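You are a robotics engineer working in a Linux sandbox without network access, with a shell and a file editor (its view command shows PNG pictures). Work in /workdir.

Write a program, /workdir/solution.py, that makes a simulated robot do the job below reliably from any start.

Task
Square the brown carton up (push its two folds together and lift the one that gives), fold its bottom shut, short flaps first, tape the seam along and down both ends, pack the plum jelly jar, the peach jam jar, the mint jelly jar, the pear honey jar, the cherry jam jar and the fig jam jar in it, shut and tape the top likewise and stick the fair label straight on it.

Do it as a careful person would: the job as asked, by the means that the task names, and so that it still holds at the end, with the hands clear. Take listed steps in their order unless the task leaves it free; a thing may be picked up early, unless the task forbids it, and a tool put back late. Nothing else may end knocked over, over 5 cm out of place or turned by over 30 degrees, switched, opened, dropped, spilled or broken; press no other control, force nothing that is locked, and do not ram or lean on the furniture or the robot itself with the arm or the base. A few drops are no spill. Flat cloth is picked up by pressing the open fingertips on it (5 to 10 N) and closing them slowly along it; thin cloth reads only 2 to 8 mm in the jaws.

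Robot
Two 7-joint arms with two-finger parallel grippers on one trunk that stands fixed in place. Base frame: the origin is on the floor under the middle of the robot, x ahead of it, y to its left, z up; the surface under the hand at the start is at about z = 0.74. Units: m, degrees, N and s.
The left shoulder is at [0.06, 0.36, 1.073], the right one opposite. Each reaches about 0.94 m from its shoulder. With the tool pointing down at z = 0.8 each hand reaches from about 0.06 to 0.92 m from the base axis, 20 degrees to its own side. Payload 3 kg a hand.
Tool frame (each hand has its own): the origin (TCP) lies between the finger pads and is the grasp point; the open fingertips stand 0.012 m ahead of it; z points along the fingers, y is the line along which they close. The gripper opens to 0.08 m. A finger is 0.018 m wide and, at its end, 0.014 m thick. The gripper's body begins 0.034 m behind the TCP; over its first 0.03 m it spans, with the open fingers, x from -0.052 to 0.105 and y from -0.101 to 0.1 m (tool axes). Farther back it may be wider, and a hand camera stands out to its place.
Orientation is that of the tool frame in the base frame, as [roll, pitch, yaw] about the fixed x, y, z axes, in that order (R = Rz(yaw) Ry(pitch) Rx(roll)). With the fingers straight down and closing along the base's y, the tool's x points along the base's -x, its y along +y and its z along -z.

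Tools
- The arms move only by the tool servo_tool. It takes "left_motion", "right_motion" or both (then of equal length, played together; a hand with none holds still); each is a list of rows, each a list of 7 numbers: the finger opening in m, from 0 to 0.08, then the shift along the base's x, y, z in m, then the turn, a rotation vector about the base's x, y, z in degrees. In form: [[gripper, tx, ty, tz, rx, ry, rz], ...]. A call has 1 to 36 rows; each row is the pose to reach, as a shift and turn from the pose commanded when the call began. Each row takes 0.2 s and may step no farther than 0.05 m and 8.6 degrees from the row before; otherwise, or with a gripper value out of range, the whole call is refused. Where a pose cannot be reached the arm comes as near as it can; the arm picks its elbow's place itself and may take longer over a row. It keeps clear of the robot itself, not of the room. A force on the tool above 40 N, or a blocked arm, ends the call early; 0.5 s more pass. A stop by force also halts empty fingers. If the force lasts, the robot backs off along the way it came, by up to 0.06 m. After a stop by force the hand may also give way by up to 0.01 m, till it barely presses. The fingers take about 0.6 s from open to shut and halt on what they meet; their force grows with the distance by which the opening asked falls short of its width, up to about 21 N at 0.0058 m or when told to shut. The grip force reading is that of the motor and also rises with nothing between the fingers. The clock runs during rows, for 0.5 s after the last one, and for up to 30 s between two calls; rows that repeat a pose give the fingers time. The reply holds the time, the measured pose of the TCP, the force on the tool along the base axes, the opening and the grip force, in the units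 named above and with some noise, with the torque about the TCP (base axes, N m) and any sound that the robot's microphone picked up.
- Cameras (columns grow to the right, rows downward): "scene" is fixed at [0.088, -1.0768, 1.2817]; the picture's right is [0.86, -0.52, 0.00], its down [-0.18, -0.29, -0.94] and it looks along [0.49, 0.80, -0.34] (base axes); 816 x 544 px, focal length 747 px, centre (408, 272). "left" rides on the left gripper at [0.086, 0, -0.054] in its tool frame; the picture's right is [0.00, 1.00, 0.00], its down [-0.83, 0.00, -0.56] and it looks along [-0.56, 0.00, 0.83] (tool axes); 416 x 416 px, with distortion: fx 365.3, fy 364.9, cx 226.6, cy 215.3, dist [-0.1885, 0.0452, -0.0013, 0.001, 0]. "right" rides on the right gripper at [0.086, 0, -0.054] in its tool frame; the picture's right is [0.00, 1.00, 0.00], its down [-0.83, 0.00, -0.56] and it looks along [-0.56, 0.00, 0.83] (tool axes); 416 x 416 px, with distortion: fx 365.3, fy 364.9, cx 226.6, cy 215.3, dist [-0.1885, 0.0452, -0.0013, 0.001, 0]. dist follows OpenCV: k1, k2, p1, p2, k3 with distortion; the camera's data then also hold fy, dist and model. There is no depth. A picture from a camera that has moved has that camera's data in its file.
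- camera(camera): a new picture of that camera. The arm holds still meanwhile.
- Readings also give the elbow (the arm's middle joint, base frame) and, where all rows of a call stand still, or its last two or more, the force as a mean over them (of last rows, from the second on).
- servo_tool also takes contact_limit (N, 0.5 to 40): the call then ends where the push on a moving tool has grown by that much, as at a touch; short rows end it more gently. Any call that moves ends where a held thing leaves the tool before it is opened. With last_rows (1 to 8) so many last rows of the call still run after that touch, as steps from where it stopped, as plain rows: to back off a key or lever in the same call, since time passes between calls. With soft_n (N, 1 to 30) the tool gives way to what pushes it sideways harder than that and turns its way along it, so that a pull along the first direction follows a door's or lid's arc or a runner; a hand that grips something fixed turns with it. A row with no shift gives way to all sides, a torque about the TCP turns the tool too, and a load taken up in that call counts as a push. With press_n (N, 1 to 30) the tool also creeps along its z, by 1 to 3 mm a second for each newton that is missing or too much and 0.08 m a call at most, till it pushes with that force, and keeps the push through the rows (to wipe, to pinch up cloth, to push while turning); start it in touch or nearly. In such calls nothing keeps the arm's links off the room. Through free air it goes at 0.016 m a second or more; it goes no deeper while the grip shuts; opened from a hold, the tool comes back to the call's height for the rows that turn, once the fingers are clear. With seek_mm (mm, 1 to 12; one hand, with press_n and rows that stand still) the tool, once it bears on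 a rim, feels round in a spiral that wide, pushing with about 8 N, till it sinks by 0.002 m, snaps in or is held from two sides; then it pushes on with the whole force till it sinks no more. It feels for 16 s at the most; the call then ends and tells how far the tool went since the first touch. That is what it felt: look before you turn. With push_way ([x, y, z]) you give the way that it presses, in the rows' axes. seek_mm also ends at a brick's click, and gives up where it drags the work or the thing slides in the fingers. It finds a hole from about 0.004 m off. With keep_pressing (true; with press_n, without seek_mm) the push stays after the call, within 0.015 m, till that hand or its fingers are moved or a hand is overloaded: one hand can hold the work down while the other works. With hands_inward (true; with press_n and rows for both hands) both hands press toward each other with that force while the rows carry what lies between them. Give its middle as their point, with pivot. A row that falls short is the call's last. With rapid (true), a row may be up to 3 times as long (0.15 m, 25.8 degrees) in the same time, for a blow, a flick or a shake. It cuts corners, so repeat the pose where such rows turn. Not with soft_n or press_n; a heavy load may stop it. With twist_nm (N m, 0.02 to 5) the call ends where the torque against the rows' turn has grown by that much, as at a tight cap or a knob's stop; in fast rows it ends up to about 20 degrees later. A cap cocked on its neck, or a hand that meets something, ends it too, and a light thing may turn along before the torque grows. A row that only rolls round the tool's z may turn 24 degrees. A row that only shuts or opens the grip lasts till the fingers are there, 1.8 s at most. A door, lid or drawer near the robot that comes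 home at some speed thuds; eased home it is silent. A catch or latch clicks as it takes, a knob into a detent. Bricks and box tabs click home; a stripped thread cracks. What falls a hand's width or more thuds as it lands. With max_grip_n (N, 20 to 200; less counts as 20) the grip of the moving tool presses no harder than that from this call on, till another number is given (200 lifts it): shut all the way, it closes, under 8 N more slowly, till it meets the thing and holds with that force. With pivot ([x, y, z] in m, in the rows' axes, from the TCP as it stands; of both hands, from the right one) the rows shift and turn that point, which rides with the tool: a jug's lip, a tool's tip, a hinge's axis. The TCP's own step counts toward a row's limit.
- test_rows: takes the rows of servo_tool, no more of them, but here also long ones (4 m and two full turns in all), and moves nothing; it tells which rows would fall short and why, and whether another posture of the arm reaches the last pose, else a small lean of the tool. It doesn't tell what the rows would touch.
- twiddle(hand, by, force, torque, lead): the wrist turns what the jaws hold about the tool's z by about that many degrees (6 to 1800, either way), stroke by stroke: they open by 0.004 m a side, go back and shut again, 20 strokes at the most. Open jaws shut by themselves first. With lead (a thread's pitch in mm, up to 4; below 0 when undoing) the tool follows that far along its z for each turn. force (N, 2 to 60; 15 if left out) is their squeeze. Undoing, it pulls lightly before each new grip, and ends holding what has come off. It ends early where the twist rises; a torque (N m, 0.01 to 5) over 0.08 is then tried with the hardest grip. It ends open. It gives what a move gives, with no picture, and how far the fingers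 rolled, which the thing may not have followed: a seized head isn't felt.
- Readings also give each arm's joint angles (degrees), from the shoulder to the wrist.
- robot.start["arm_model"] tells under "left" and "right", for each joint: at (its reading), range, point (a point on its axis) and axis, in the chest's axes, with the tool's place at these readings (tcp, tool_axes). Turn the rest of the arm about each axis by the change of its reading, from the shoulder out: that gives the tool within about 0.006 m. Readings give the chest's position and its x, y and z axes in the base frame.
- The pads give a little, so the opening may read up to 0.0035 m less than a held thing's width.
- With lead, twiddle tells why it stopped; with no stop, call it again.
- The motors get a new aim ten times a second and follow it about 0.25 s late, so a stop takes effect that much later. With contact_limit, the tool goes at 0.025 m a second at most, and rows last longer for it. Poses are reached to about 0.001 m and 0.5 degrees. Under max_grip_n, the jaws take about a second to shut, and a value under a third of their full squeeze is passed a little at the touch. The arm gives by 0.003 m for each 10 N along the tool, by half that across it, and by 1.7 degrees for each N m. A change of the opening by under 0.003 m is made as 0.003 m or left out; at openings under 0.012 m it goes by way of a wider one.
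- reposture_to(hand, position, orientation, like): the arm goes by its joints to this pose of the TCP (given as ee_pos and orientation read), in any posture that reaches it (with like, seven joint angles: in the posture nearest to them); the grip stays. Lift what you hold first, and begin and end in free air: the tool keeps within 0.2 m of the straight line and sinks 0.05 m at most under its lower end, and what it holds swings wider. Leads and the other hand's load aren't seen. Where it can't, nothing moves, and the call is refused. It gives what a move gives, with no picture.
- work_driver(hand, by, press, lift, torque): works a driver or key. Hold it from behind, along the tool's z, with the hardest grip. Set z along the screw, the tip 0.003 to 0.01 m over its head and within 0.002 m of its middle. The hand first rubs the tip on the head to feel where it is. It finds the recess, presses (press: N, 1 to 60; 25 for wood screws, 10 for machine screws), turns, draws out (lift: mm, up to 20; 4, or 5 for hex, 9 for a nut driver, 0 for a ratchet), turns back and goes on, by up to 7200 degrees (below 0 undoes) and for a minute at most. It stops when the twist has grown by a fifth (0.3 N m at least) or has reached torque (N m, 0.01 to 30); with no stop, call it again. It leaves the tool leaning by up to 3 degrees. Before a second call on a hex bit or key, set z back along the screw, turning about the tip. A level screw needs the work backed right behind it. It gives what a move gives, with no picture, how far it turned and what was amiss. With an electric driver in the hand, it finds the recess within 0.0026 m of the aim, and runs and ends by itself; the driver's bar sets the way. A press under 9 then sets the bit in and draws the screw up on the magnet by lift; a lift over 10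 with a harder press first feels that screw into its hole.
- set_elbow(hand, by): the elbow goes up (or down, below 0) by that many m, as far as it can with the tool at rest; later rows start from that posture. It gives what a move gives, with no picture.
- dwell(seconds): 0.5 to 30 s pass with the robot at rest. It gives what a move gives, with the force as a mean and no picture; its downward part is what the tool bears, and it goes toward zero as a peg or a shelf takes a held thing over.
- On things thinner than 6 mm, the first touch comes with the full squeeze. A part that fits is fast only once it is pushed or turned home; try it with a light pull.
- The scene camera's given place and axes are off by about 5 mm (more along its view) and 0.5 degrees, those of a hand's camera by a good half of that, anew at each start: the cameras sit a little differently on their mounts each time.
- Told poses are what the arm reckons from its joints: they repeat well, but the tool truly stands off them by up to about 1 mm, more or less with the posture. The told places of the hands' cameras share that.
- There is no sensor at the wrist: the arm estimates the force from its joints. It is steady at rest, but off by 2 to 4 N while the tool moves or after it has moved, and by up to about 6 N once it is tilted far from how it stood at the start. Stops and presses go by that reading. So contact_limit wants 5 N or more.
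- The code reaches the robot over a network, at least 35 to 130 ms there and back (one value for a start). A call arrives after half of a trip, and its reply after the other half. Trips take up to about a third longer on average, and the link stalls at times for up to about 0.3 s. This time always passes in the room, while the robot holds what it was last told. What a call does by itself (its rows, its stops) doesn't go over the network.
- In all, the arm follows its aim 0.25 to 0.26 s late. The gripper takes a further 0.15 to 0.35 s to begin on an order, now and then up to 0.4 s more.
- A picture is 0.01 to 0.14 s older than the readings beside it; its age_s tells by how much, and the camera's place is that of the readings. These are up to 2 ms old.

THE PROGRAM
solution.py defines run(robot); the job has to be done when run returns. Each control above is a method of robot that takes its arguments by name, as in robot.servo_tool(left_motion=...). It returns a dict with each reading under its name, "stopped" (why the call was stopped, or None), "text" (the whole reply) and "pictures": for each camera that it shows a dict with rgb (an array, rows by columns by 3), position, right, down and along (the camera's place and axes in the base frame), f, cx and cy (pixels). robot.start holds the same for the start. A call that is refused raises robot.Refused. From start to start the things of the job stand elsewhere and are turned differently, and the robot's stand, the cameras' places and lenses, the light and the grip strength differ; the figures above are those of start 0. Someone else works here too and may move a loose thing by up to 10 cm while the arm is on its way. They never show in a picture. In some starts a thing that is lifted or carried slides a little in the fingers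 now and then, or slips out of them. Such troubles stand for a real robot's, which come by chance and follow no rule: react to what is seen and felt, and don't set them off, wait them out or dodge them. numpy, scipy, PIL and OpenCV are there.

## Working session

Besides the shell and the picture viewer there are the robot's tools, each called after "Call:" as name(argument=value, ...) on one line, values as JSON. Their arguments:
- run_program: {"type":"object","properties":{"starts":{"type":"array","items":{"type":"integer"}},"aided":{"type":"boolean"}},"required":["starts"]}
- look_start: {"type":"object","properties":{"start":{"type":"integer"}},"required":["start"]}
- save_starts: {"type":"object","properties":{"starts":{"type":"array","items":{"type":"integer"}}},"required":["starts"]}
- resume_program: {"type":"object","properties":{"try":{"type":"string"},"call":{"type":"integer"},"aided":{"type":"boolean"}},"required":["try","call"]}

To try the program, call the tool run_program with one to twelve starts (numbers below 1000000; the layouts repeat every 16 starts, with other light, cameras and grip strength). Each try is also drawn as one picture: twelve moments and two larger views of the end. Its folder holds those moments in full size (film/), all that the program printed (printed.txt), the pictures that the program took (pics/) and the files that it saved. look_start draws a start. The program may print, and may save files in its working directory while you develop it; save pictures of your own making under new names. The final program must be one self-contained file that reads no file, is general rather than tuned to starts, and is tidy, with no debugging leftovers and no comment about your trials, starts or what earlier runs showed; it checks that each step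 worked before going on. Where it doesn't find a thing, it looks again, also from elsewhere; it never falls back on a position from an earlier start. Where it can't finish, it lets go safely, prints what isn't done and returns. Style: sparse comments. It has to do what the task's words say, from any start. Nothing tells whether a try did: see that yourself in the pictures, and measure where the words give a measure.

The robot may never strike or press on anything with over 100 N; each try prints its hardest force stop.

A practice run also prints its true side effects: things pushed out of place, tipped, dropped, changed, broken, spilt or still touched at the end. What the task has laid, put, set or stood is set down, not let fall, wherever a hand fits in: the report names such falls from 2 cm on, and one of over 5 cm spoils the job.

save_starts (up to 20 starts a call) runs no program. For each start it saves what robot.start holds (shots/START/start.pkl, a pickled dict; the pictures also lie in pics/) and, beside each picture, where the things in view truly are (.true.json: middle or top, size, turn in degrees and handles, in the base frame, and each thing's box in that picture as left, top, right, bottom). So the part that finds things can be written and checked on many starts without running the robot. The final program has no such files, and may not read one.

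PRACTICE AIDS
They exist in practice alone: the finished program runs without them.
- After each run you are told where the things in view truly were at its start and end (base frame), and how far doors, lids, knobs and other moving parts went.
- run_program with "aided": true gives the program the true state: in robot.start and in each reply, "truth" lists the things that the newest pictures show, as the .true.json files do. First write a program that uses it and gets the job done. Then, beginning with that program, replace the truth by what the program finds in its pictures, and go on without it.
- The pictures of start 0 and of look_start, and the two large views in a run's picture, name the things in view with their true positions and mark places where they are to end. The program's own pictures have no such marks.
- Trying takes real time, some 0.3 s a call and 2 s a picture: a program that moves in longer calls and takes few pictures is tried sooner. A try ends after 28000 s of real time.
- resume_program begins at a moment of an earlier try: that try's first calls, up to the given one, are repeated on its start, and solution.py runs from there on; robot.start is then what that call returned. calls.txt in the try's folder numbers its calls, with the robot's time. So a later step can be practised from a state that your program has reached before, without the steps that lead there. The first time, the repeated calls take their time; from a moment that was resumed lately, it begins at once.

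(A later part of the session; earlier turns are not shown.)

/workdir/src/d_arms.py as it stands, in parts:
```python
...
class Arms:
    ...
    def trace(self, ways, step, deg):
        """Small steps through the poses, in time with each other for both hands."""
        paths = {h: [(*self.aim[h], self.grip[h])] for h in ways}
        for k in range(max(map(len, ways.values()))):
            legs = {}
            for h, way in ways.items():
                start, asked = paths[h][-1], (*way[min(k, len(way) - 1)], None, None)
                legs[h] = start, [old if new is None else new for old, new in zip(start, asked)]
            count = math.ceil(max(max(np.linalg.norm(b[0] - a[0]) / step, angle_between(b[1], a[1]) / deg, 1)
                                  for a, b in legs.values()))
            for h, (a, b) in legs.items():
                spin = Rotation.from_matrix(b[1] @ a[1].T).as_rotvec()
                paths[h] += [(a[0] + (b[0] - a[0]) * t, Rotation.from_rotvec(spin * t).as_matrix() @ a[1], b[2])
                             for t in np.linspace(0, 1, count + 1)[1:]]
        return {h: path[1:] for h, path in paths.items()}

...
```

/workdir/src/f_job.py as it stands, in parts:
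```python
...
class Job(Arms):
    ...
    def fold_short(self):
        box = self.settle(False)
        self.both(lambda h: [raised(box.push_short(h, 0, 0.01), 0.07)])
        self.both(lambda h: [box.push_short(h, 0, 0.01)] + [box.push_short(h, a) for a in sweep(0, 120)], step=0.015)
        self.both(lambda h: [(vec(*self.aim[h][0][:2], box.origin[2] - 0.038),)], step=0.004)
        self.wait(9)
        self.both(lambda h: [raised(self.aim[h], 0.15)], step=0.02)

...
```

```bash
cd /workdir; for f in dev/dbg.py dev/build.py dev/T.py dev/dry.py dev/kin.py dev/mont.py dev/last.sh; do echo "#### $f"; cat $f; done
```

```text
#### dev/dbg.py


# ================================================================ development wrapper
import sys as _sys, pickle as _pickle, base64 as _b64, time as _time, json as _json
from PIL import Image as _Image
np.set_printoptions(precision=4, suppress=True, linewidth=250)
_D = dict(calls=0, truth={}, job=None, figs=0, t0=_time.time())
def log(*a):
    with open("log.txt", "a") as f: print(*a, file=f)
class _Proxy:
    def __init__(s, r): s._r = r; s.start = r.start; s.Refused = r.Refused
    def __getattr__(s, name):
        def call(**kw):
            _D['calls'] += 1
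            try: rep = getattr(s._r, name)(**kw)
            except s._r.Refused as e: log('  #%d REFUSED' % _D['calls'], name, e); raise
            _D['fresh'] = {t["name"].replace("brown carton ", "").replace("brown ", ""): t for t in rep.get("truth", [])}
            _D['truth'].update(_D['fresh'])
            if name != 'camera':
                f = _sys._getframe(1); where = []
                while f and f.f_code.co_name != 'run':
                    if f.f_code.co_name not in ('move', 'go', 'both', '<lambda>', 'call'): where.append('%s:%d' % (f.f_code.co_name, f.f_lineno))
                    f = f.f_back
                out = '#%d %.0fs %s' % (_D['calls'], rep.get('time', 0), '<'.join(where[:2]))
                for h in HANDS:
                    if h + '_ee_pos' in rep and (h + '_motion' in kw or kw.get('hand') == h or name == 'dwell'):
                        q = np.array(rep[h + '_joint angles']); m = np.minimum(q - [-164, -99, -164, 25, -164, -33, -209], [164, 99, 164, 174, 164, 179, 119] - q)
                        out += ' | %s %s F%s o%.4f m%d/%d' % (h[0], np.round(rep[h + '_ee_pos'], 3).tolist(), np.round(rep[h + '_ft_force']).astype(int).tolist(), rep[h + '_opening'], m.min(), m.argmin() + 1)
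                        if m.min() < 12 or name == 'reposture_to': out += ' q' + str(q.round().astype(int).tolist())
                log(out.replace(', ', ','), _short(_D['fresh']))
                for l in rep.get('text', '').split('\n'):
                    if l and not l.startswith(("stops so", "time", "left_", "right_", "chest", "left joints", "right joints")): log('    TEXT', l[:250])
            return rep
        return call
def _short(T):
    c = T.get('carton'); s = ' C%s %s/%s' % (c['centre'], c['yaw'], c['tilt']) if c else ''
    return (s + ' ' + ' '.join(''.join(w[0] for w in n.split()) + ':%.0f' % t['now'] for n, t in sorted(T.items()) if 'now' in t)).replace(', ', ',')
def _overlay(v, solids, feature):
    im = cv2.resize(np.clip(v.rgb * 140, 0, 255).astype(np.uint8), None, fx=1.5, fy=1.5, interpolation=cv2.INTER_CUBIC)
    r, uv, n = outline(v, solids)
    if len(uv):
        for p, g in zip(uv, nearest_edges(v, uv, n, 3, feature)):
            cv2.circle(im, tuple(np.round((p + 0.5) * 1.5 - 0.5).astype(int).tolist()), 1, (255, 0, 255) if not np.isfinite(g) else (0, 255, 255) if abs(g) < 0.8 else (255, 255, 0) if g > 0 else (0, 0, 255), -1)
    return im
def best_fit(views, shape, guesses, spread, least, feature=warmth):
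    fits = [fit_outline(views, shape, guess, spread, feature) for guess in guesses]
    numbers, share, sd = max(fits, key=lambda fit: fit[1], default=(None, 0, None))
    if numbers is not None:
        T = _D['truth']; err = ''
        if len(numbers) == 4 and 'carton' in T: err = 'err %s' % ((numbers[:2] - T['carton']['centre'][:2]) * 1000).round(1) + ' dyaw %.1f' % (numbers[2] - T['carton']['yaw'])
        elif len(numbers) == 8 and 'carton' in T:
            wall = numbers[:2] - 0.0743 * heading(numbers[2] + numbers[3])[:2]
            err = 'err %s' % ((wall - T['carton']['centre'][:2]) * 1000).round(1) + ' dyaw %.1f' % nearest_turn(numbers[2] - T['carton']['yaw'], 0, 180)
        elif feature is whiteness and 'fair label' in T: err = 'err %s' % ((numbers[:2] - T['fair label']['centre'][:2]) * 1000).round(1) + ' dyaw %.1f' % (numbers[2] - 90 - T['fair label']['yaw'])
        elif feature is warmth and 'red tape gun' in T:
            g = T['red tape gun']; err = 'err %s' % ((numbers[:2] + (turn(Z, numbers[2]) @ vec(0.068, 0.015, 0))[:2] - g['centre'][:2]) * 1000).round(1) + ' dyaw %.1f' % (numbers[2] - g['yaw'])
        log('  FIT@%d' % _D['calls'], numbers[:2], numbers[2:].round(1), 'share', [round(float(f[1]), 2) for f in fits], 'sd', (sd[:2] * 1000).round(1), sd[2:].round(1), err, _short(T) if len(numbers) > 3 else '')
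        _Image.fromarray(np.hstack([_overlay(v, shape(numbers), feature) for v in views])).save('fit%03d.jpg' % _D['calls'], quality=88)
    return numbers if share >= least else None
_mount0 = camera_mount
def camera_mount(sightings, lids):
    r = _mount0(sightings, lids); log('  MOUNT', len(sightings), (r[0][:3] * 1000).round(1), np.degrees(r[0][3:]).round(2), round(r[1], 2)); return r
_KEEP = ('aim', 'grip', 'gain', 'mount', 'held', 'lying', 'standing', 'gun', 'label', 'spots', 'packed')
def run(robot):
    robot = _Proxy(robot); job = _D['job'] = Job(robot)
    if RESUME:
        st = _pickle.loads(_b64.b64decode(RESUME)); _D['calls'] = st.pop('calls')
        for k, v in st.items(): setattr(job, k, v)
    for number, (name, step) in list(enumerate(STEPS + (('end', None),)))[FIRST:LAST + 2]:
        if number > FIRST:
            job.wait(0.5)
            _pickle.dump(dict({k: getattr(job, k) for k in _KEEP if hasattr(job, k)}, calls=_D['calls']), open('state%02d.pkl' % number, 'wb'))
        log('=== STEP %d %s, after call %d, real %.0f s' % (number, name, _D['calls'], _time.time() - _D['t0']))
        if number > LAST or step is None: break
        for attempt in range(TRIES):
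            try:
                step(job); break
            except (Failed, robot.Refused) as trouble:
                log('!!! TROUBLE in %s: %s' % (name, trouble)); print('trouble %d: %s' % (number, str(trouble)[:100]))
                if attempt == TRIES - 1: return
                job.let_go()
        if number in HOOKS: HOOKS[number](job)
HOOKS = {}
#### dev/build.py
"""build.py final | build.py FIRST LAST [TRIES] [run folder to resume from]"""
import sys, glob, base64, pickle, os
src=''.join(open(f).read() for f in sorted(glob.glob('/workdir/src/[a-z]_*.py')))
if sys.argv[1]!='final':
    first,last=int(sys.argv[1]),int(sys.argv[2]); tries=int(sys.argv[3]) if len(sys.argv)>3 else 2; res=''
    if len(sys.argv)>4:
        raw=open(f'/workdir/runs/{sys.argv[4]}/state{first:02d}.pkl','rb').read(); res=base64.b64encode(raw).decode(); print('resume',sys.argv[4],'call',pickle.loads(raw)['calls'])
    src+=open('/workdir/dev/dbg.py').read()+f'FIRST, LAST, TRIES, RESUME = {first}, {last}, {tries}, {res!r}\n'
    if os.path.exists('/workdir/dev/hooks.py'): src+=open('/workdir/dev/hooks.py').read()
open('/workdir/solution.py','w').write(src); compile(src,'solution.py','exec'); print('built',len(src.split('\n')),'lines')
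#### dev/T.py
import sys, json, glob, time
from PIL import Image
import numpy as np
np.set_printoptions(precision=4,suppress=True,linewidth=200)
for f in sorted(glob.glob('/workdir/src/[a-z]_*.py')): exec(compile(open(f).read(),f,'exec'))
def pic(path):
    c=json.load(open(path.replace('.png','.json'))); c['rgb']=np.array(Image.open(path).convert('RGB')); return c
def u8(rgb,k=140): return np.clip(rgb*k,0,255).astype(np.uint8)
def sheet(ims,cols,out='/workdir/v/a.png'):
    h=max(i.shape[0] for i in ims); w=max(i.shape[1] for i in ims)
    ims=[np.pad(i,((0,h-i.shape[0]),(0,w-i.shape[1]),(0,0))) for i in ims]; ims+=[ims[0]*0]*(-len(ims)%cols)
    Image.fromarray(np.vstack([np.hstack(ims[i:i+cols]) for i in range(0,len(ims),cols)])).save(out)
def overlay(v,solids,feature=warmth,k=2,reach=3):
    im=cv2.resize(u8(v.rgb),None,fx=k,fy=k,interpolation=cv2.INTER_CUBIC)
    r,uv,n=outline(v,solids)
    if len(uv):
        g=nearest_edges(v,uv,n,reach,feature)
        for p,gg in zip(uv,g): cv2.circle(im,tuple(np.round((p+0.5)*k-0.5).astype(int).tolist()),1,(255,0,255) if not np.isfinite(gg) else (0,255,255) if abs(gg)<0.8 else (255,255,0) if gg>0 else (0,0,255),-1)
    return im
#### dev/dry.py
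"""Dry run of the job with ideal perception and a kinematic robot; reports joint margins per step."""
import sys; sys.path.insert(0,'/workdir/dev')
exec(open('/workdir/dev/T.py').read())
import kin, pickle
def margin(A,q):
    m=np.minimum(q-A.rng[:,0],A.rng[:,1]-q); m[3]=min(q[3]-25,A.rng[3,1]-q[3]); return m
def improve(A,q,p,R,n):
    for _ in range(n):
        pp,RR,P,Ax=A.fk(q,True); v=np.linalg.svd(np.vstack([np.cross(Ax,pp-P).T,Ax.T]))[2][-1]
        c=min((0,4,-4),key=lambda s:np.sum(np.exp(-margin(A,q+s*v)/12)))
        if c==0: break
        q2,e=A.ik(p,R,q+c*v,margin=0)
        if e>5e-4: break
        q=q2
    return q
S=pickle.load(open('/workdir/shots/0/start.pkl','rb')); LAY=int(sys.argv[1]) if len(sys.argv)>1 else 0
T=json.load(open(f'/workdir/runs/014_start{LAY}/truth.json'))
class Refused(Exception): pass
class Robot:
    Refused=Refused
    def __init__(s): s.start=S; s.st=dict(S); s.q={h:np.array(S[h+'_joint angles']) for h in HANDS}; s.worst={}; s.n=0
    def rep(s,dt): s.n+=1; s.st=dict(s.st,time=s.st['time']+dt,text='heard: rip snap',stopped=None); return s.st
    def set(s,h,p,R,q0=None):
        A=kin.ARM[h]; q,e=A.ik(p,R,s.q[h] if q0 is None else np.array(q0,float),margin=0)
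        if e<5e-4: q=improve(A,q,p,R,1 if q0 is None else 0)
        s.q[h]=q; m=margin(A,q); v=m.min() if e<5e-4 else -1000*e
        f=sys._getframe(1)
        while f.f_code.co_filename.find('f_job')<0 or f.f_code.co_name in('put_down','<lambda>'): f=f.f_back
        if v<s.worst.get(h,(999,))[0]: s.worst[h]=(round(v),int(m.argmin())+1,f.f_lineno,q.round().astype(int).tolist())
        s.st[h+'_ee_pos']=p; s.st[h+'_orientation']=Rotation.from_matrix(R).as_euler('xyz',degrees=True)
    def servo_tool(s,left_motion=None,right_motion=None,**kw):
        s.st=dict(s.st)
        for h,m in (('left',left_motion),('right',right_motion)):
            if m is None: continue
            n=len(m); assert 1<=n<=36; last=np.zeros(7); p0=np.array(s.st[h+'_ee_pos']); R0=Rotation.from_euler('xyz',s.st[h+'_orientation'],degrees=True)
            for r in map(np.array,m):
                assert 0<=r[0]<=0.08 and np.linalg.norm(r[1:4]-last[1:4])<=0.05
                assert np.degrees((Rotation.from_rotvec(r[4:],degrees=True)*Rotation.from_rotvec(last[4:],degrees=True).inv()).magnitude())<=8.6; last=r
                s.set(h,p0+r[1:4],(Rotation.from_rotvec(r[4:],degrees=True)*R0).as_matrix())
            s.st[h+'_opening']=r[0]
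        return s.rep(0.2*n+0.6)
    def reposture_to(s,hand,position,orientation,like): s.st=dict(s.st); s.set(hand,np.array(position),Rotation.from_euler('xyz',orientation,degrees=True).as_matrix(),like); return s.rep(4)
    def dwell(s,seconds): return s.rep(seconds)
    def camera(s,camera): return dict(pictures={camera:S['pictures'][camera]})
def need(*a): pass
r=Robot(); job=Job(r)
JARS=[vec(*t['centre'][:2],LID) for k,t in T.items() if 'jar' in k]
def find_lids(v): return JARS if job.spots is None else sum(job.spots.values(),[])
def lid_centre(v,g): return g
def find_label(v,z=None): return vec(*T['fair label']['centre'][:2],T['fair label']['yaw']+90) if z is None else np.r_[Box(job.standing,True).at(0,0.034,0)[:2],job.standing[2]]
GUNS=[(.656,-.522,-7),(.763,-.501,-15),(.749,-.504,4),(.746,-.509,-10),(.687,-.514,0),(.769,-.506,-2),(.755,-.523,-3),(.777,-.542,16),(.677,-.522,-16),(.703,-.493,0)]
def find_gun(v): return vec(*GUNS[LAY])
def best_fit(v,s,g,*a): return g[0]
def find_carton(v,s,g,*a): return g[0]
def find_flat_carton(v): return vec(*T['brown carton']['centre'][:2],T['brown carton']['yaw'],2) if job.lying is None else job.lying
def camera_mount(*a): return np.zeros(6),0
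only=[int(a) for a in sys.argv[2:]]
if only: job.standing=np.r_[WORK_PLACE,90,90,90,90,90] if only[0]>4 else None; job.gun=find_gun(0)
for k,(name,step) in enumerate(STEPS):
    if only and k not in only: continue
    r.worst={}; step(job); print(k,name[:22],'t=%.0f'%r.st['time'],r.worst)
print('calls',r.n)
#### dev/kin.py
import numpy as np, pickle, math
from scipy.spatial.transform import Rotation as Rot
S=pickle.load(open('/workdir/shots/0/start.pkl','rb'))
CH=np.array(S['chest position'])
def rod(a,t):
    K=np.array([[0,-a[2],a[1]],[a[2],0,-a[0]],[-a[1],a[0],0]])
    return np.eye(3)+math.sin(t)*K+(1-math.cos(t))*K@K
class Arm:
    def __init__(s,h):
        m=S['arm_model'][h]; s.at=np.array(m['at']); s.rng=np.array(m['range']); s.pt=np.array(m['point'])+CH
        s.ax=np.array(m['axis']); s.ax/=np.linalg.norm(s.ax,axis=1)[:,None]; s.tcp=np.array(m['tcp'])+CH; s.R=Rot.from_matrix(np.array(m['tool_axes']).T).as_matrix()
    def fk(s,q,full=False):
        R=np.eye(3);t=np.zeros(3);P=[];A=[]
        for i in range(7):
            P.append(R@s.pt[i]+t);A.append(R@s.ax[i])
            Ri=rod(s.ax[i],math.radians(q[i]-s.at[i]))
            t=t+R@(s.pt[i]-Ri@s.pt[i]);R=R@Ri
        p=R@s.tcp+t;Rt=R@s.R
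        return (p,Rt,np.array(P),np.array(A)) if full else (p,Rt)
    def ik(s,p,R,q0=None,it=100,margin=4,centre=0.0):
        q=np.array(s.at if q0 is None else q0,float)
        lo,hi=s.rng[:,0]+margin,s.rng[:,1]-margin
        lo[3]=28
        for _ in range(it):
            pp,RR,P,A=s.fk(q,True)
            e=np.r_[p-pp,0.2*Rot.from_matrix(R@RR.T).as_rotvec()]
            if np.linalg.norm(e)<1e-4: break
            J=np.vstack([np.cross(A,pp-P).T,0.2*A.T])
            w=np.ones(7)
            for k in range(3):
                Jw=J*w
                dq=w*(Jw.T@np.linalg.solve(Jw@Jw.T+1e-4*np.eye(6),e))
                bad=((q<=lo+1e-6)&(dq<0))|((q>=hi-1e-6)&(dq>0))
                if not bad.any(): break
                w[bad]=0
            dq=np.degrees(dq); dq*=min(1,15/max(1e-9,np.abs(dq).max()))
            q=np.clip(q+dq,lo,hi)
        return q,np.linalg.norm(e)
    def best(s,p,R,n=25,seed=0):
        rs=np.random.RandomState(seed);out=[]
        for k in range(n):
            q0=s.at+rs.randn(7)*np.array([30,20,40,20,70,40,90])*(k>0)
            q,e=s.ik(p,R,np.clip(q0,s.rng[:,0]+5,s.rng[:,1]-5))
            if e<5e-4: out.append((min((q-s.rng[:,0]).min(),(s.rng[:,1]-q).min()),q))
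        out.sort(key=lambda a:-a[0]); return out
ARM={h:Arm(h) for h in ('left','right')}
#### dev/mont.py
import sys, glob, os
from PIL import Image, ImageDraw
def mont(files,out,cols=3,scale=1.0):
    ims=[Image.open(f).convert('RGB') for f in files]
    w=max(i.width for i in ims); h=max(i.height for i in ims)
    w=int(w*scale);h=int(h*scale)
    rows=(len(ims)+cols-1)//cols
    M=Image.new('RGB',(w*min(cols,len(ims)),h*rows))
    for k,(i,f) in enumerate(zip(ims,files)):
        s=min(w/i.width,h/i.height)
        i=i.resize((int(i.width*s),int(i.height*s)),Image.LANCZOS)
        ImageDraw.Draw(i).text((3,3),os.path.basename(f),fill=(255,255,0))
        M.paste(i,((k%cols)*w,(k//cols)*h))
    M.save(out)
if __name__=='__main__':
    mont(sys.argv[4:],sys.argv[1],int(sys.argv[2]),float(sys.argv[3]))
#### dev/last.sh
#!/bin/bash
ls -d /workdir/runs/* | sort | tail -${1:-1} | head -1
```

```bash
cd /workdir; sed -n 255,263p src/f_job.py; sed -i 's/(\*way\[min(k, len(way) - 1)\], None, None)/(*way[min(k, len(way) - 1)], None, None, None)/' src/d_arms.py; grep -n "None, None, None" src/d_arms.py; sed -i 's/raised(box.push_short(h, 0, 0.01), 0.07)/raised(box.push_short(h, 0, 0.01), 0.04)/' src/f_job.py; time python dev/dry.py 0; nproc
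```

```text
    def stand_up(self):
        """Stands the tube on its top flaps, so that the bottom can be shut from above."""
        hold, goal = Sleeve(self.lying).upper_flap(), Box(WORK_PLACE, False).pinch()
        self.move({"left": [(vec(0.48, 0.18, 1.02), turn(Y, -30) @ DOWN, 0.06)], "right": [(ASIDE["right"], DOWN)]})
        self.reposture("left", (hold[0] - 0.1 * hold[1][:, 2], hold[1]), FLAP_POSTURE)
        self.go("left", hold, step=0.03)
        need(0.001 < self.shut("left") < 0.007, "the fingers missed the flap")
        self.go("left", raised(hold[:2], 0.125), raised(goal, 0.06), step=0.02, deg=5)
        self.release_flap(goal)
58:                start, asked = paths[h][-1], (*way[min(k, len(way) - 1)], None, None, None)
0 making room round the  t=84 {'left': (23, 4, 125, [18, 73, -3, 48, -5, 41, 21]), 'right': (35, 4, 150, [-29, 63, 2, 60, -2, 57, -27])}
1 checking the hand came t=98 {'left': (46, 4, 156, [-77, 28, 59, 128, -40, 30, 10]), 'right': (34, 4, 156, [-44, 36, 0, 59, 0, 85, -104])}
2 sliding the carton int t=109 {'left': (53, 4, 206, [-5, -6, 9, 121, 1, 65, 4]), 'right': (45, 2, 207, [24, 54, -1, 82, 1, 43, 26])}
3 squaring the carton t=170 {'left': (1, 7, 234, [-15, 42, 59, 124, -109, 53, 118]), 'right': (40, 7, 236, [59, 53, -47, 91, 59, 58, 79])}
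4 standing it bottom up t=193 {'left': (22, 4, 258, [-103, 32, 126, 152, -71, 38, 76]), 'right': (54, 4, 258, [-6, -5, -1, 120, 0, 66, -14])}
5 folding the short bott t=216 {'left': (62, 4, 92, [27, 8, 4, 87, -1, 86, -24]), 'right': (-3, 4, 294, [10, 63, 14, 28, 0, 92, -64])}
6 folding the long botto t=234 {'left': (51, 4, 302, [18, 34, 15, 76, 16, 63, -75]), 'right': (31, 4, 92, [8, 45, 11, 56, 3, 82, -62])}
7 taping the bottom t=309 {'left': (56, 4, 92, [21, 28, 10, 81, 16, 64, -68]), 'right': (10, 4, 401, [69, -8, -41, 164, 138, 66, -66])}
8 turning the carton ove t=348 {'left': (34, 2, 316, [16, 65, 5, 73, 89, 73, 42]), 'right': (49, 2, 316, [-11, 50, 6, 103, 84, 78, 28])}
9 opening the top t=389 {'left': (40, 4, 279, [34, 46, 0, 65, 2, 68, 25]), 'right': (34, 4, 329, [14, 62, 2, 59, 7, 44, -73])}
10 packing the jars t=502 {'left': (22, 4, 179, [38, 57, 2, 47, -2, 76, -58]), 'right': (34, 4, 176, [-26, 51, -2, 59, 2, 70, -29])}
11 shutting the top t=541 {'left': (49, 2, 338, [29, 50, 3, 80, 17, 46, -79]), 'right': (41, 4, 335, [7, 47, 7, 66, 8, 58, -75])}
12 taping the top t=615 {'left': (48, 2, 398, [4, 51, 29, 88, 25, 38, -95]), 'right': (14, 4, 401, [-25, 14, 49, 160, 135, 71, -75])}
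13 laying the label t=648 {'right': (53, 3, 420, [-92, 25, 111, 115, -24, 76, -20]), 'left': (18, 6, 443, [-12, -9, 3, 132, -121, -15, 21])}
14 pressing the label on t=674 {'right': (51, 2, 454, [2, 48, 29, 82, -26, 56, 45])}
calls 309
2
real	0m3.868s
user	0m3.908s
sys	0m0.107s
```

```bash
cd /workdir; sed -i 's/self.both(lambda h: \[raised(self.aim\[h\], 0.15)\], step=0.02)/self.both(lambda h: [raised(self.aim[h], 0.115)], step=0.02)/' src/f_job.py; python dev/dry.py 0 5; python dev/build.py 0 4 1
```

```text
5 folding the short bott t=23 {'left': (57, 4, 92, [10, 4, 1, 117, 0, 60, 3]), 'right': (-1, 4, 290, [12, 65, 8, 28, 0, 80, -67])}
calls 6
built 1241 lines
```

Call:
run_program(starts=[0,1], aided=true)

```text
start 0: the program ran to its end; ended at 88 s after 63 calls; force stops 0; side effects: none; picture: runs/056_start0/film.png
truly, at the start (base frame, m): brown carton middle [0.719, 0.002, 0.742], turned -93.0 degrees; plum jelly jar middle [0.672, 0.185, 0.772], turned -42.0 degrees; brown carton inside top [0.679, 0.004, 0.816], turned -93.0 degrees; peach jam jar middle [0.768, 0.168, 0.772], turned -33.0 degrees; mint jelly jar middle [0.875, 0.124, 0.772], turned -79.0 degrees; pear honey jar middle [0.666, -0.368, 0.772], turned -82.0 degrees; cherry jam jar middle [0.765, -0.307, 0.772], turned -82.0 degrees; fig jam jar middle [0.758, -0.384, 0.772], turned -98.0 degrees; fair label middle [0.89, 0.277, 0.815], turned -66.0 degrees; brown carton right bottom flap middle [0.632, -0.171, 0.744], turned to -0.0 degrees (shut 90.0, open 0.0); brown carton back bottom flap middle [0.63, -0.139, 0.751], turned to 0.0 degrees (shut 90.0, open 0.0); brown carton left bottom flap middle [0.642, 0.039, 0.748], turned to 0.0 degrees (shut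 90.0, open 0.0); brown carton right wall middle [0.711, -0.175, 0.744], turned to 2.0 degrees (shut 90.0, open 0.0); brown carton left wall middle [0.72, 0.035, 0.748], turned to 2.0 degrees (shut 90.0, open 0.0); brown carton back wall middle [0.712, -0.142, 0.751], turned to 178.0 degrees (shut 90.0, open 0.0); label feeder middle [0.92, 0.29, 0.777], turned -66.0 degrees
truly, at the end (base frame, m): plum jelly jar middle [0.763, 0.52, 0.772], turned -41.0 degrees; brown carton inside top [0.679, 0.004, 0.816], turned -93.0 degrees; peach jam jar middle [0.682, 0.52, 0.772], turned -33.0 degrees; mint jelly jar middle [0.603, 0.52, 0.772], turned -79.0 degrees; pear honey jar middle [0.746, -0.721, 0.772], turned -82.0 degrees; cherry jam jar middle [0.769, -0.312, 0.772], turned -79.0 degrees; fig jam jar middle [0.671, -0.72, 0.772], turned -127.0 degrees; fair label middle [0.89, 0.277, 0.815], turned -66.0 degrees; brown carton right top flap middle [0.789, -0.179, 0.744], turned to -0.0 degrees (shut 90.0, open 0.0); brown carton right wall middle [0.711, -0.175, 0.744], turned to 2.0 degrees (shut 90.0, open 0.0); brown carton back top flap middle [0.795, -0.146, 0.751], turned to 0.0 degrees (shut 90.0, open 0.0); brown carton back wall middle [0.712, -0.142, 0.751], turned to 178.0 degrees (shut 90.0, open 0.0); brown carton right bottom flap middle [0.632, -0.171, 0.744], turned to -0.0 degrees (shut 90.0, open 0.0); red tape gun middle [0.729, -0.516, 0.769], turned -7.0 degrees; brown carton back bottom flap middle [0.63, -0.139, 0.751], turned to 0.0 degrees (shut 90.0, open 0.0); brown carton front top flap middle [0.801, -0.002, 0.742], turned to 0.0 degrees (shut 90.0, open 0.0)
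truly, parts that move: brown carton right bottom flap turns from 90 (shut) to 0 (open) degrees: -0 at the start, -0 to -0 on the way, -0 at the end; brown carton back bottom flap turns from 90 (shut) to 0 (open) degrees: 0 at the start, 0 to 0 on the way, 0 at the end; brown carton left bottom flap turns from 90 (shut) to 0 (open) degrees: 0 at the start, 0 to 0 on the way, 0 at the end; brown carton right wall turns from 90 (shut) to 0 (open) degrees: 2 at the start, 2 to 2 on the way, 2 at the end; brown carton left wall turns from 90 (shut) to 0 (open) degrees: 2 at the start, 2 to 2 on the way, 2 at the end; brown carton back wall turns from 90 (shut) to 0 (open) degrees: 178 at the start, 178 to 178 on the way, 178 at the end; brown carton right top flap turns from 90 (shut) to 0 (open) degrees: -0 at the start, -0 to -0 on the way, -0 at the end; brown carton back top flap turns from 90 (shut) to 0 (open) degrees: 0 at the start, 0 to 0 on the way, 0 at the end
trouble 0: stopped in row 3 (right hand): the held thing left the tool; the commanded pose is now the measured

start 1: the program ran to its end; ended at 23 s after 20 calls; force stops 0; side effects: none; picture: runs/056_start1/film.png
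truly, at the start (base frame, m): brown carton middle [0.713, -0.047, 0.742], turned -100.0 degrees; plum jelly jar middle [0.63, 0.163, 0.772], turned -56.0 degrees; brown carton inside top [0.674, -0.041, 0.816], turned -100.0 degrees; peach jam jar middle [0.731, 0.166, 0.772], turned -32.0 degrees; mint jelly jar middle [0.911, 0.106, 0.772], turned -48.0 degrees; pear honey jar middle [0.666, -0.329, 0.772], turned -147.0 degrees; cherry jam jar middle [0.75, -0.342, 0.772], turned -90.0 degrees; fig jam jar middle [0.853, -0.341, 0.772], turned -105.0 degrees; fair label middle [0.645, 0.315, 0.815], turned -107.0 degrees; brown carton right bottom flap middle [0.605, -0.209, 0.744], turned to -0.0 degrees (shut 90.0, open 0.0); brown carton back bottom flap middle [0.607, -0.176, 0.751], turned to 0.0 degrees (shut 90.0, open 0.0); brown carton back wall middle [0.688, -0.19, 0.751], turned to 178.0 degrees (shut 90.0, open 0.0); label feeder middle [0.677, 0.305, 0.777], turned -107.0 degrees; brown carton back top flap middle [0.769, -0.204, 0.751], turned to 0.0 degrees (shut 90.0, open 0.0); brown carton front bottom flap middle [0.631, -0.033, 0.742], turned to 0.0 degrees (shut 90.0, open 0.0); red tape gun middle [0.831, -0.499, 0.769], turned -15.0 degrees
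truly, at the end (base frame, m): brown carton middle [0.713, -0.047, 0.742], turned -100.0 degrees; brown carton inside top [0.674, -0.041, 0.816], turned -100.0 degrees; peach jam jar middle [0.761, 0.125, 0.772], turned -35.0 degrees; mint jelly jar middle [0.911, 0.106, 0.772], turned -48.0 degrees; pear honey jar middle [0.666, -0.329, 0.772], turned -147.0 degrees; cherry jam jar middle [0.75, -0.342, 0.772], turned -90.0 degrees; fig jam jar middle [0.853, -0.341, 0.772], turned -105.0 degrees; fair label middle [0.645, 0.315, 0.815], turned -107.0 degrees; label feeder middle [0.677, 0.305, 0.777], turned -107.0 degrees; brown carton left wall middle [0.718, -0.015, 0.748], turned to 2.0 degrees (shut 90.0, open 0.0); brown carton left bottom flap middle [0.641, -0.002, 0.748], turned to 0.0 degrees (shut 90.0, open 0.0); brown carton left top flap middle [0.796, -0.029, 0.748], turned to 0.0 degrees (shut 90.0, open 0.0); brown carton front bottom flap middle [0.631, -0.033, 0.742], turned to 0.0 degrees (shut 90.0, open 0.0); brown carton front top flap middle [0.794, -0.062, 0.742], turned to 0.0 degrees (shut 90.0, open 0.0); brown carton back wall middle [0.688, -0.19, 0.751], turned to 178.0 degrees (shut 90.0, open 0.0); brown carton back bottom flap middle [0.607, -0.176, 0.751], turned to 0.0 degrees (shut 90.0, open 0.0)
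truly, parts that move: brown carton right bottom flap turns from 90 (shut) to 0 (open) degrees: -0 at the start, -0 to -0 on the way, -0 at the end; brown carton back bottom flap turns from 90 (shut) to 0 (open) degrees: 0 at the start, 0 to 0 on the way, 0 at the end; brown carton back wall turns from 90 (shut) to 0 (open) degrees: 178 at the start, 178 to 178 on the way, 178 at the end; brown carton back top flap turns from 90 (shut) to 0 (open) degrees: 0 at the start, 0 to 0 on the way, 0 at the end; brown carton front bottom flap turns from 90 (shut) to 0 (open) degrees: 0 at the start, 0 to 0 on the way, 0 at the end; brown carton left bottom flap turns from 90 (shut) to 0 (open) degrees: 0 at the start, 0 to 0 on the way, 0 at the end; brown carton left wall turns from 90 (shut) to 0 (open) degrees: 2 at the start, 2 to 2 on the way, 2 at the end; brown carton left top flap turns from 90 (shut) to 0 (open) degrees: 0 at the start, 0 to 0 on the way, 0 at the end
trouble 0: a jar isn't where it was
```

```bash
cd /workdir/runs; cut -c1-230 056_start0/log.txt | tail -32; echo; cut -c1-200 056_start1/log.txt | tail -20; ls 056_start0 056_start0/pics
```

```text
#31 39s take_jar:791<park_jars:815 | l [0.872,0.124,0.799] F[1,1,1] o0.0741 m24/4  btf:0 fbf:0 ftf:0 lbf:0 ltf:0 lw:2
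#32 41s shut:505<take_jar:792 | l [0.872,0.124,0.798] F[2,0,1] o0.0510 m24/4  btf:0 fbf:0 ftf:0 lbf:0 ltf:0 lw:2
#33 42s park_jars:816 | l [0.872,0.124,0.899] F[1,1,-1] o0.0510 m30/4  btf:0 fbf:0 ftf:0 lbf:0 ltf:0 lw:2
#34 46s put_down:722<park_jars:817 | l [0.6,0.52,0.818] F[-2,0,-2] o0.0510 m34/6  
#35 47s put_down:723<park_jars:817 | l [0.6,0.52,0.799] F[0,0,-2] o0.0510 m31/6  
#36 48s put_down:724<park_jars:817 | l [0.6,0.52,0.799] F[0,0,0] o0.0739 m31/6  
#37 49s put_down:726<park_jars:817 | l [0.6,0.52,0.824] F[1,2,0] o0.0739 m34/6  
#38 50s put_down:727<park_jars:817 | l [0.6,0.52,0.898] F[1,1,0] o0.0739 m37/4  
#39 53s take_jar:788<park_jars:815 | r [0.665,-0.367,0.865] F[0,0,0] o0.0739 m58/4  bbf:0 btf:0 bw:178 fbf:0 rbf:-0 rtf:-0 rw:2
#41 54s take_jar:791<park_jars:815 | r [0.664,-0.365,0.798] F[0,0,-1] o0.0739 m59/4  bbf:0 btf:0 bw:178 fbf:0 rbf:-0 rtf:-0 rw:2
#42 56s shut:505<take_jar:792 | r [0.664,-0.366,0.798] F[0,-1,-2] o0.0514 m59/4  bbf:0 btf:0 bw:178 fbf:0 rbf:-0 rtf:-0 rw:2
#43 57s park_jars:816 | r [0.663,-0.365,0.898] F[1,0,-4] o0.0514 m58/4  bbf:0 btf:0 bw:178 fbf:0 rbf:-0 rtf:-0 rw:2
#44 60s put_down:722<park_jars:817 | r [0.745,-0.72,0.819] F[0,0,-3] o0.0514 m36/4  
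#45 62s put_down:723<park_jars:817 | r [0.744,-0.72,0.799] F[0,0,-1] o0.0514 m35/4  
#46 63s put_down:724<park_jars:817 | r [0.744,-0.72,0.798] F[0,0,0] o0.0743 m35/4  
#47 64s put_down:726<park_jars:817 | r [0.744,-0.72,0.824] F[1,-1,-2] o0.0743 m36/4  
#48 65s put_down:727<park_jars:817 | r [0.745,-0.72,0.898] F[1,0,-1] o0.0743 m36/4  
#49 68s take_jar:788<park_jars:815 | r [0.757,-0.383,0.864] F[0,1,-1] o0.0743 m59/2  bbf:0 btf:0 bw:178 ftf:0 rbf:-0 rtf:-0 rw:2
#51 70s take_jar:791<park_jars:815 | r [0.756,-0.382,0.798] F[0,0,-1] o0.0743 m52/2  bbf:0 btf:0 bw:178 ftf:0 rbf:-0 rtf:-0 rw:2
#52 72s shut:505<take_jar:792 | r [0.755,-0.382,0.798] F[1,-1,2] o0.0514 m52/2  bbf:0 btf:0 bw:178 ftf:0 rbf:-0 rtf:-0 rw:2
#53 73s park_jars:816 | r [0.755,-0.383,0.898] F[1,0,-3] o0.0514 m62/2  bbf:0 btf:0 bw:178 rbf:-0 rtf:-0 rw:2
#54 76s put_down:722<park_jars:817 | r [0.67,-0.72,0.82] F[0,0,-2] o0.0514 m52/2  
#55 77s put_down:723<park_jars:817 | r [0.67,-0.72,0.799] F[0,-1,-1] o0.0514 m50/2  
#56 78s put_down:724<park_jars:817 | r [0.67,-0.72,0.798] F[0,0,1] o0.0743 m50/2  
#57 79s put_down:726<park_jars:817 | r [0.67,-0.72,0.824] F[0,-1,-1] o0.0743 m53/2  
#58 80s put_down:727<park_jars:817 | r [0.67,-0.72,0.898] F[0,-1,-1] o0.0743 m60/2  
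#59 83s take_jar:788<park_jars:815 | r [0.764,-0.306,0.865] F[0,0,0] o0.0743 m57/2  bbf:0 btf:0 bw:178 ftf:0 rbf:-0 rtf:-0 rw:2
#61 85s take_jar:791<park_jars:815 | r [0.763,-0.304,0.798] F[0,-1,0] o0.0743 m50/2  bbf:0 btf:0 bw:178 ftf:0 rbf:-0 rtf:-0 rw:2
#62 86s shut:505<take_jar:792 | r [0.763,-0.304,0.798] F[1,-1,-1] o0.0514 m50/2  bbf:0 btf:0 bw:178 ftf:0 rbf:-0 rtf:-0 rw:2
#63 88s park_jars:816 | r [0.763,-0.305,0.898] F[-1,0,-1] o0.0000 m60/2  bbf:0 btf:0 bw:178 ftf:0 rbf:-0 rtf:-0 rw:2
    TEXT stopped in row 3 (right hand): the held thing left the tool; the commanded pose is now the measured one
!!! TROUBLE in making room round the carton: stopped in row 3 (right hand): the held thing left the tool; the commanded pose is now the measured one

=== STEP 0 making room round the carton, after call 0, real 0 s
#1 1s scan:734<survey_jars:747 | l [0.6,0.25,1.16] F[0,-1,2] o0.0800 m66/4  C[0.713,-0.047,0.742] -100.0/0 bbf:0 btf:0 bw:178 fbf:0 lbf:0 rbf:-0
#3 3s scan:734<survey_jars:747 | r [0.6,-0.35,1.159] F[0,0,1] o0.0800 m64/4  C[0.713,-0.047,0.742] -100.0/0 bbf:0 bw:178 rbf:-0
#5 4s scan:734<search:738 | l [0.6,0.25,1.16] F[-1,0,3] o0.0800 m66/4  C[0.713,-0.047,0.742] -100.0/0 bbf:0 bw:178 rbf:-0
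  FIT@6 [0.6441 0.3149] [-17.5] share [1.0] sd [0.6 0.5] [0.8] err [-0.9 -0.1] dyaw -0.5 
#7 6s scan:734<search:738 | r [0.6,-0.35,1.16] F[1,-1,0] o0.0800 m63/4  C[0.713,-0.047,0.742] -100.0/0 bbf:0 bw:178 rbf:-0
  FIT@8 [ 0.7634 -0.5012] [-15.] share [0.8] sd [1.  0.5] [0.3] err [ 1.9 -5.2] dyaw 0.0 
#9 8s take_jar:788<park_jars:815 | l [0.628,0.161,0.866] F[0,-2,1] o0.0739 m58/4  C[0.713,-0.047,0.742] -100.0/0 bbf:0 fbf:0 ftf:0 lbf:0 ltf:0 lw:2
#11 10s take_jar:791<park_jars:815 | l [0.631,0.163,0.798] F[-1,-2,2] o0.0739 m59/4  C[0.713,-0.047,0.742] -100.0/0 bbf:0 fbf:0 ftf:0 lbf:0 ltf:0 lw:2
#12 11s shut:505<take_jar:792 | l [0.631,0.163,0.798] F[-1,-3,2] o0.0510 m59/4  C[0.713,-0.047,0.742] -100.0/0 bbf:0 fbf:0 ftf:0 lbf:0 ltf:0 lw:2
#13 12s park_jars:816 | l [0.63,0.163,0.898] F[-1,-2,-1] o0.0510 m58/4  C[0.713,-0.047,0.742] -100.0/0 bbf:0 fbf:0 ftf:0 lbf:0 ltf:0 lw:2
#14 16s put_down:722<park_jars:817 | l [0.76,0.52,0.818] F[-1,-1,-1] o0.0510 m50/2  C[0.713,-0.047,0.742] -100.0/0 bbf:0 bw:178 rbf:-0
#15 17s put_down:723<park_jars:817 | l [0.76,0.52,0.799] F[0,-2,-2] o0.0510 m48/2  C[0.713,-0.047,0.742] -100.0/0 bbf:0 bw:178 rbf:-0
#16 18s put_down:724<park_jars:817 | l [0.76,0.52,0.798] F[0,-2,1] o0.0741 m48/2  C[0.713,-0.047,0.742] -100.0/0 bbf:0 bw:178 rbf:-0
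#17 19s put_down:726<park_jars:817 | l [0.76,0.52,0.823] F[0,-1,0] o0.0741 m51/2  C[0.713,-0.047,0.742] -100.0/0 bbf:0 bw:178 rbf:-0
#18 20s put_down:727<park_jars:817 | l [0.76,0.52,0.898] F[0,-1,2] o0.0741 m58/2  C[0.713,-0.047,0.742] -100.0/0 bbf:0 bw:178 rbf:-0
#19 23s take_jar:788<park_jars:815 | l [0.73,0.163,0.865] F[1,-3,3] o0.0741 m58/2  C[0.713,-0.047,0.742] -100.0/0 bw:178 fbf:0 ftf:0 lbf:0 ltf:0 lw:2
!!! TROUBLE in making room round the carton: a jar isn't where it was
056_start0:
calls.txt
film
film.png
fit006.jpg
fit008.jpg
log.txt
pics
printed.txt
solution.py

056_start0/pics:
000_left.json
000_left.png
000_right.json
000_right.png
000_scene.json
000_scene.png
002_left.json
002_left.png
004_right.json
004_right.png
006_left.json
006_left.png
008_right.json
008_right.png
011_left.json
011_left.png
024_left.json
024_left.png
036_left.json
036_left.png
048_right.json
048_right.png
060_right.json
060_right.png
072_right.json
072_right.png
```

View /workdir/runs/056_start0/film.png

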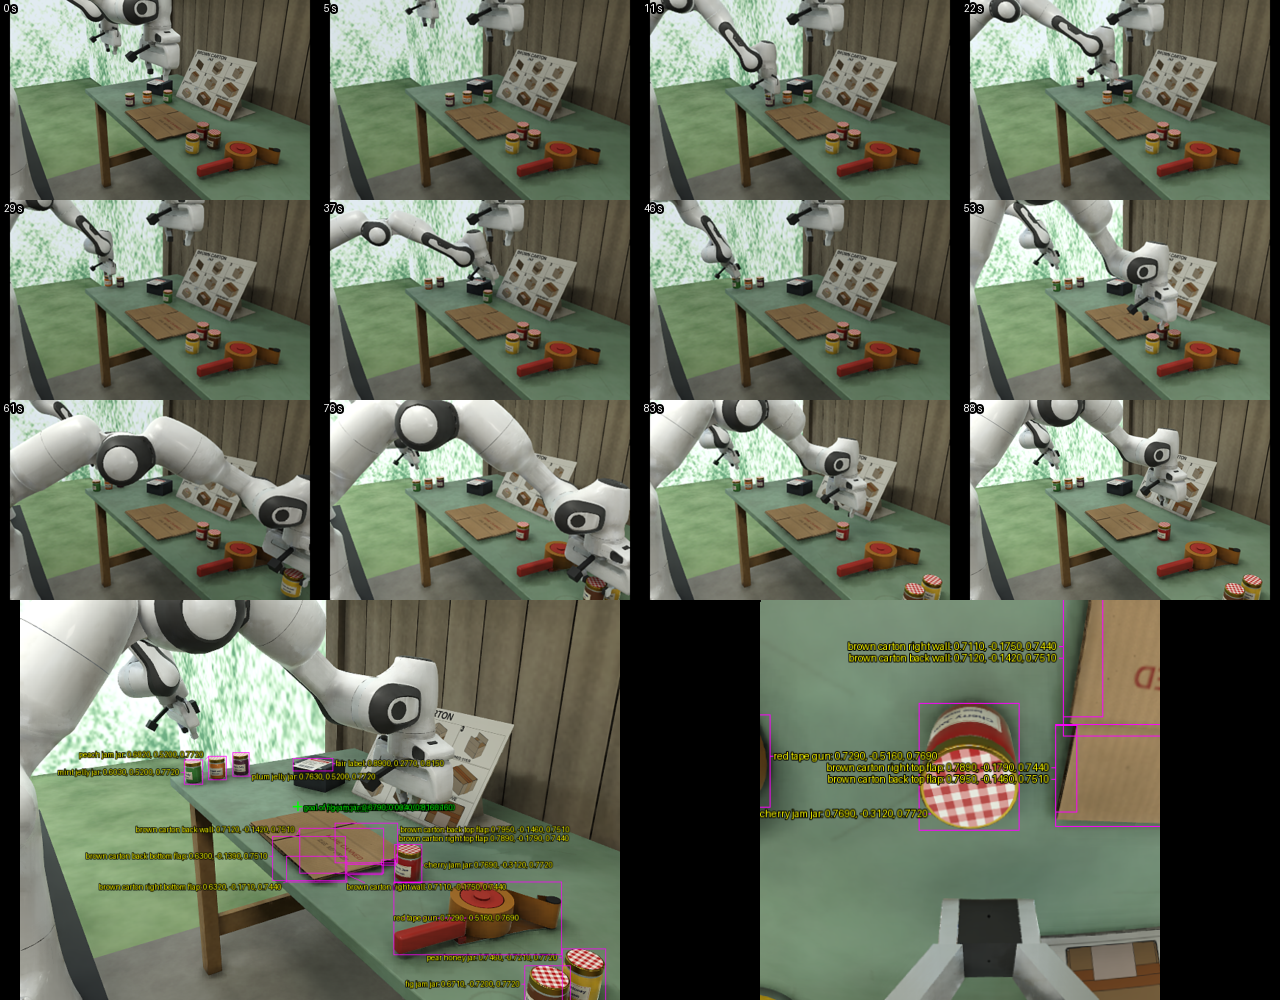

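```bash
cd /workdir
python dev/build.py 0 4 4
```

```text
built 1241 lines
```

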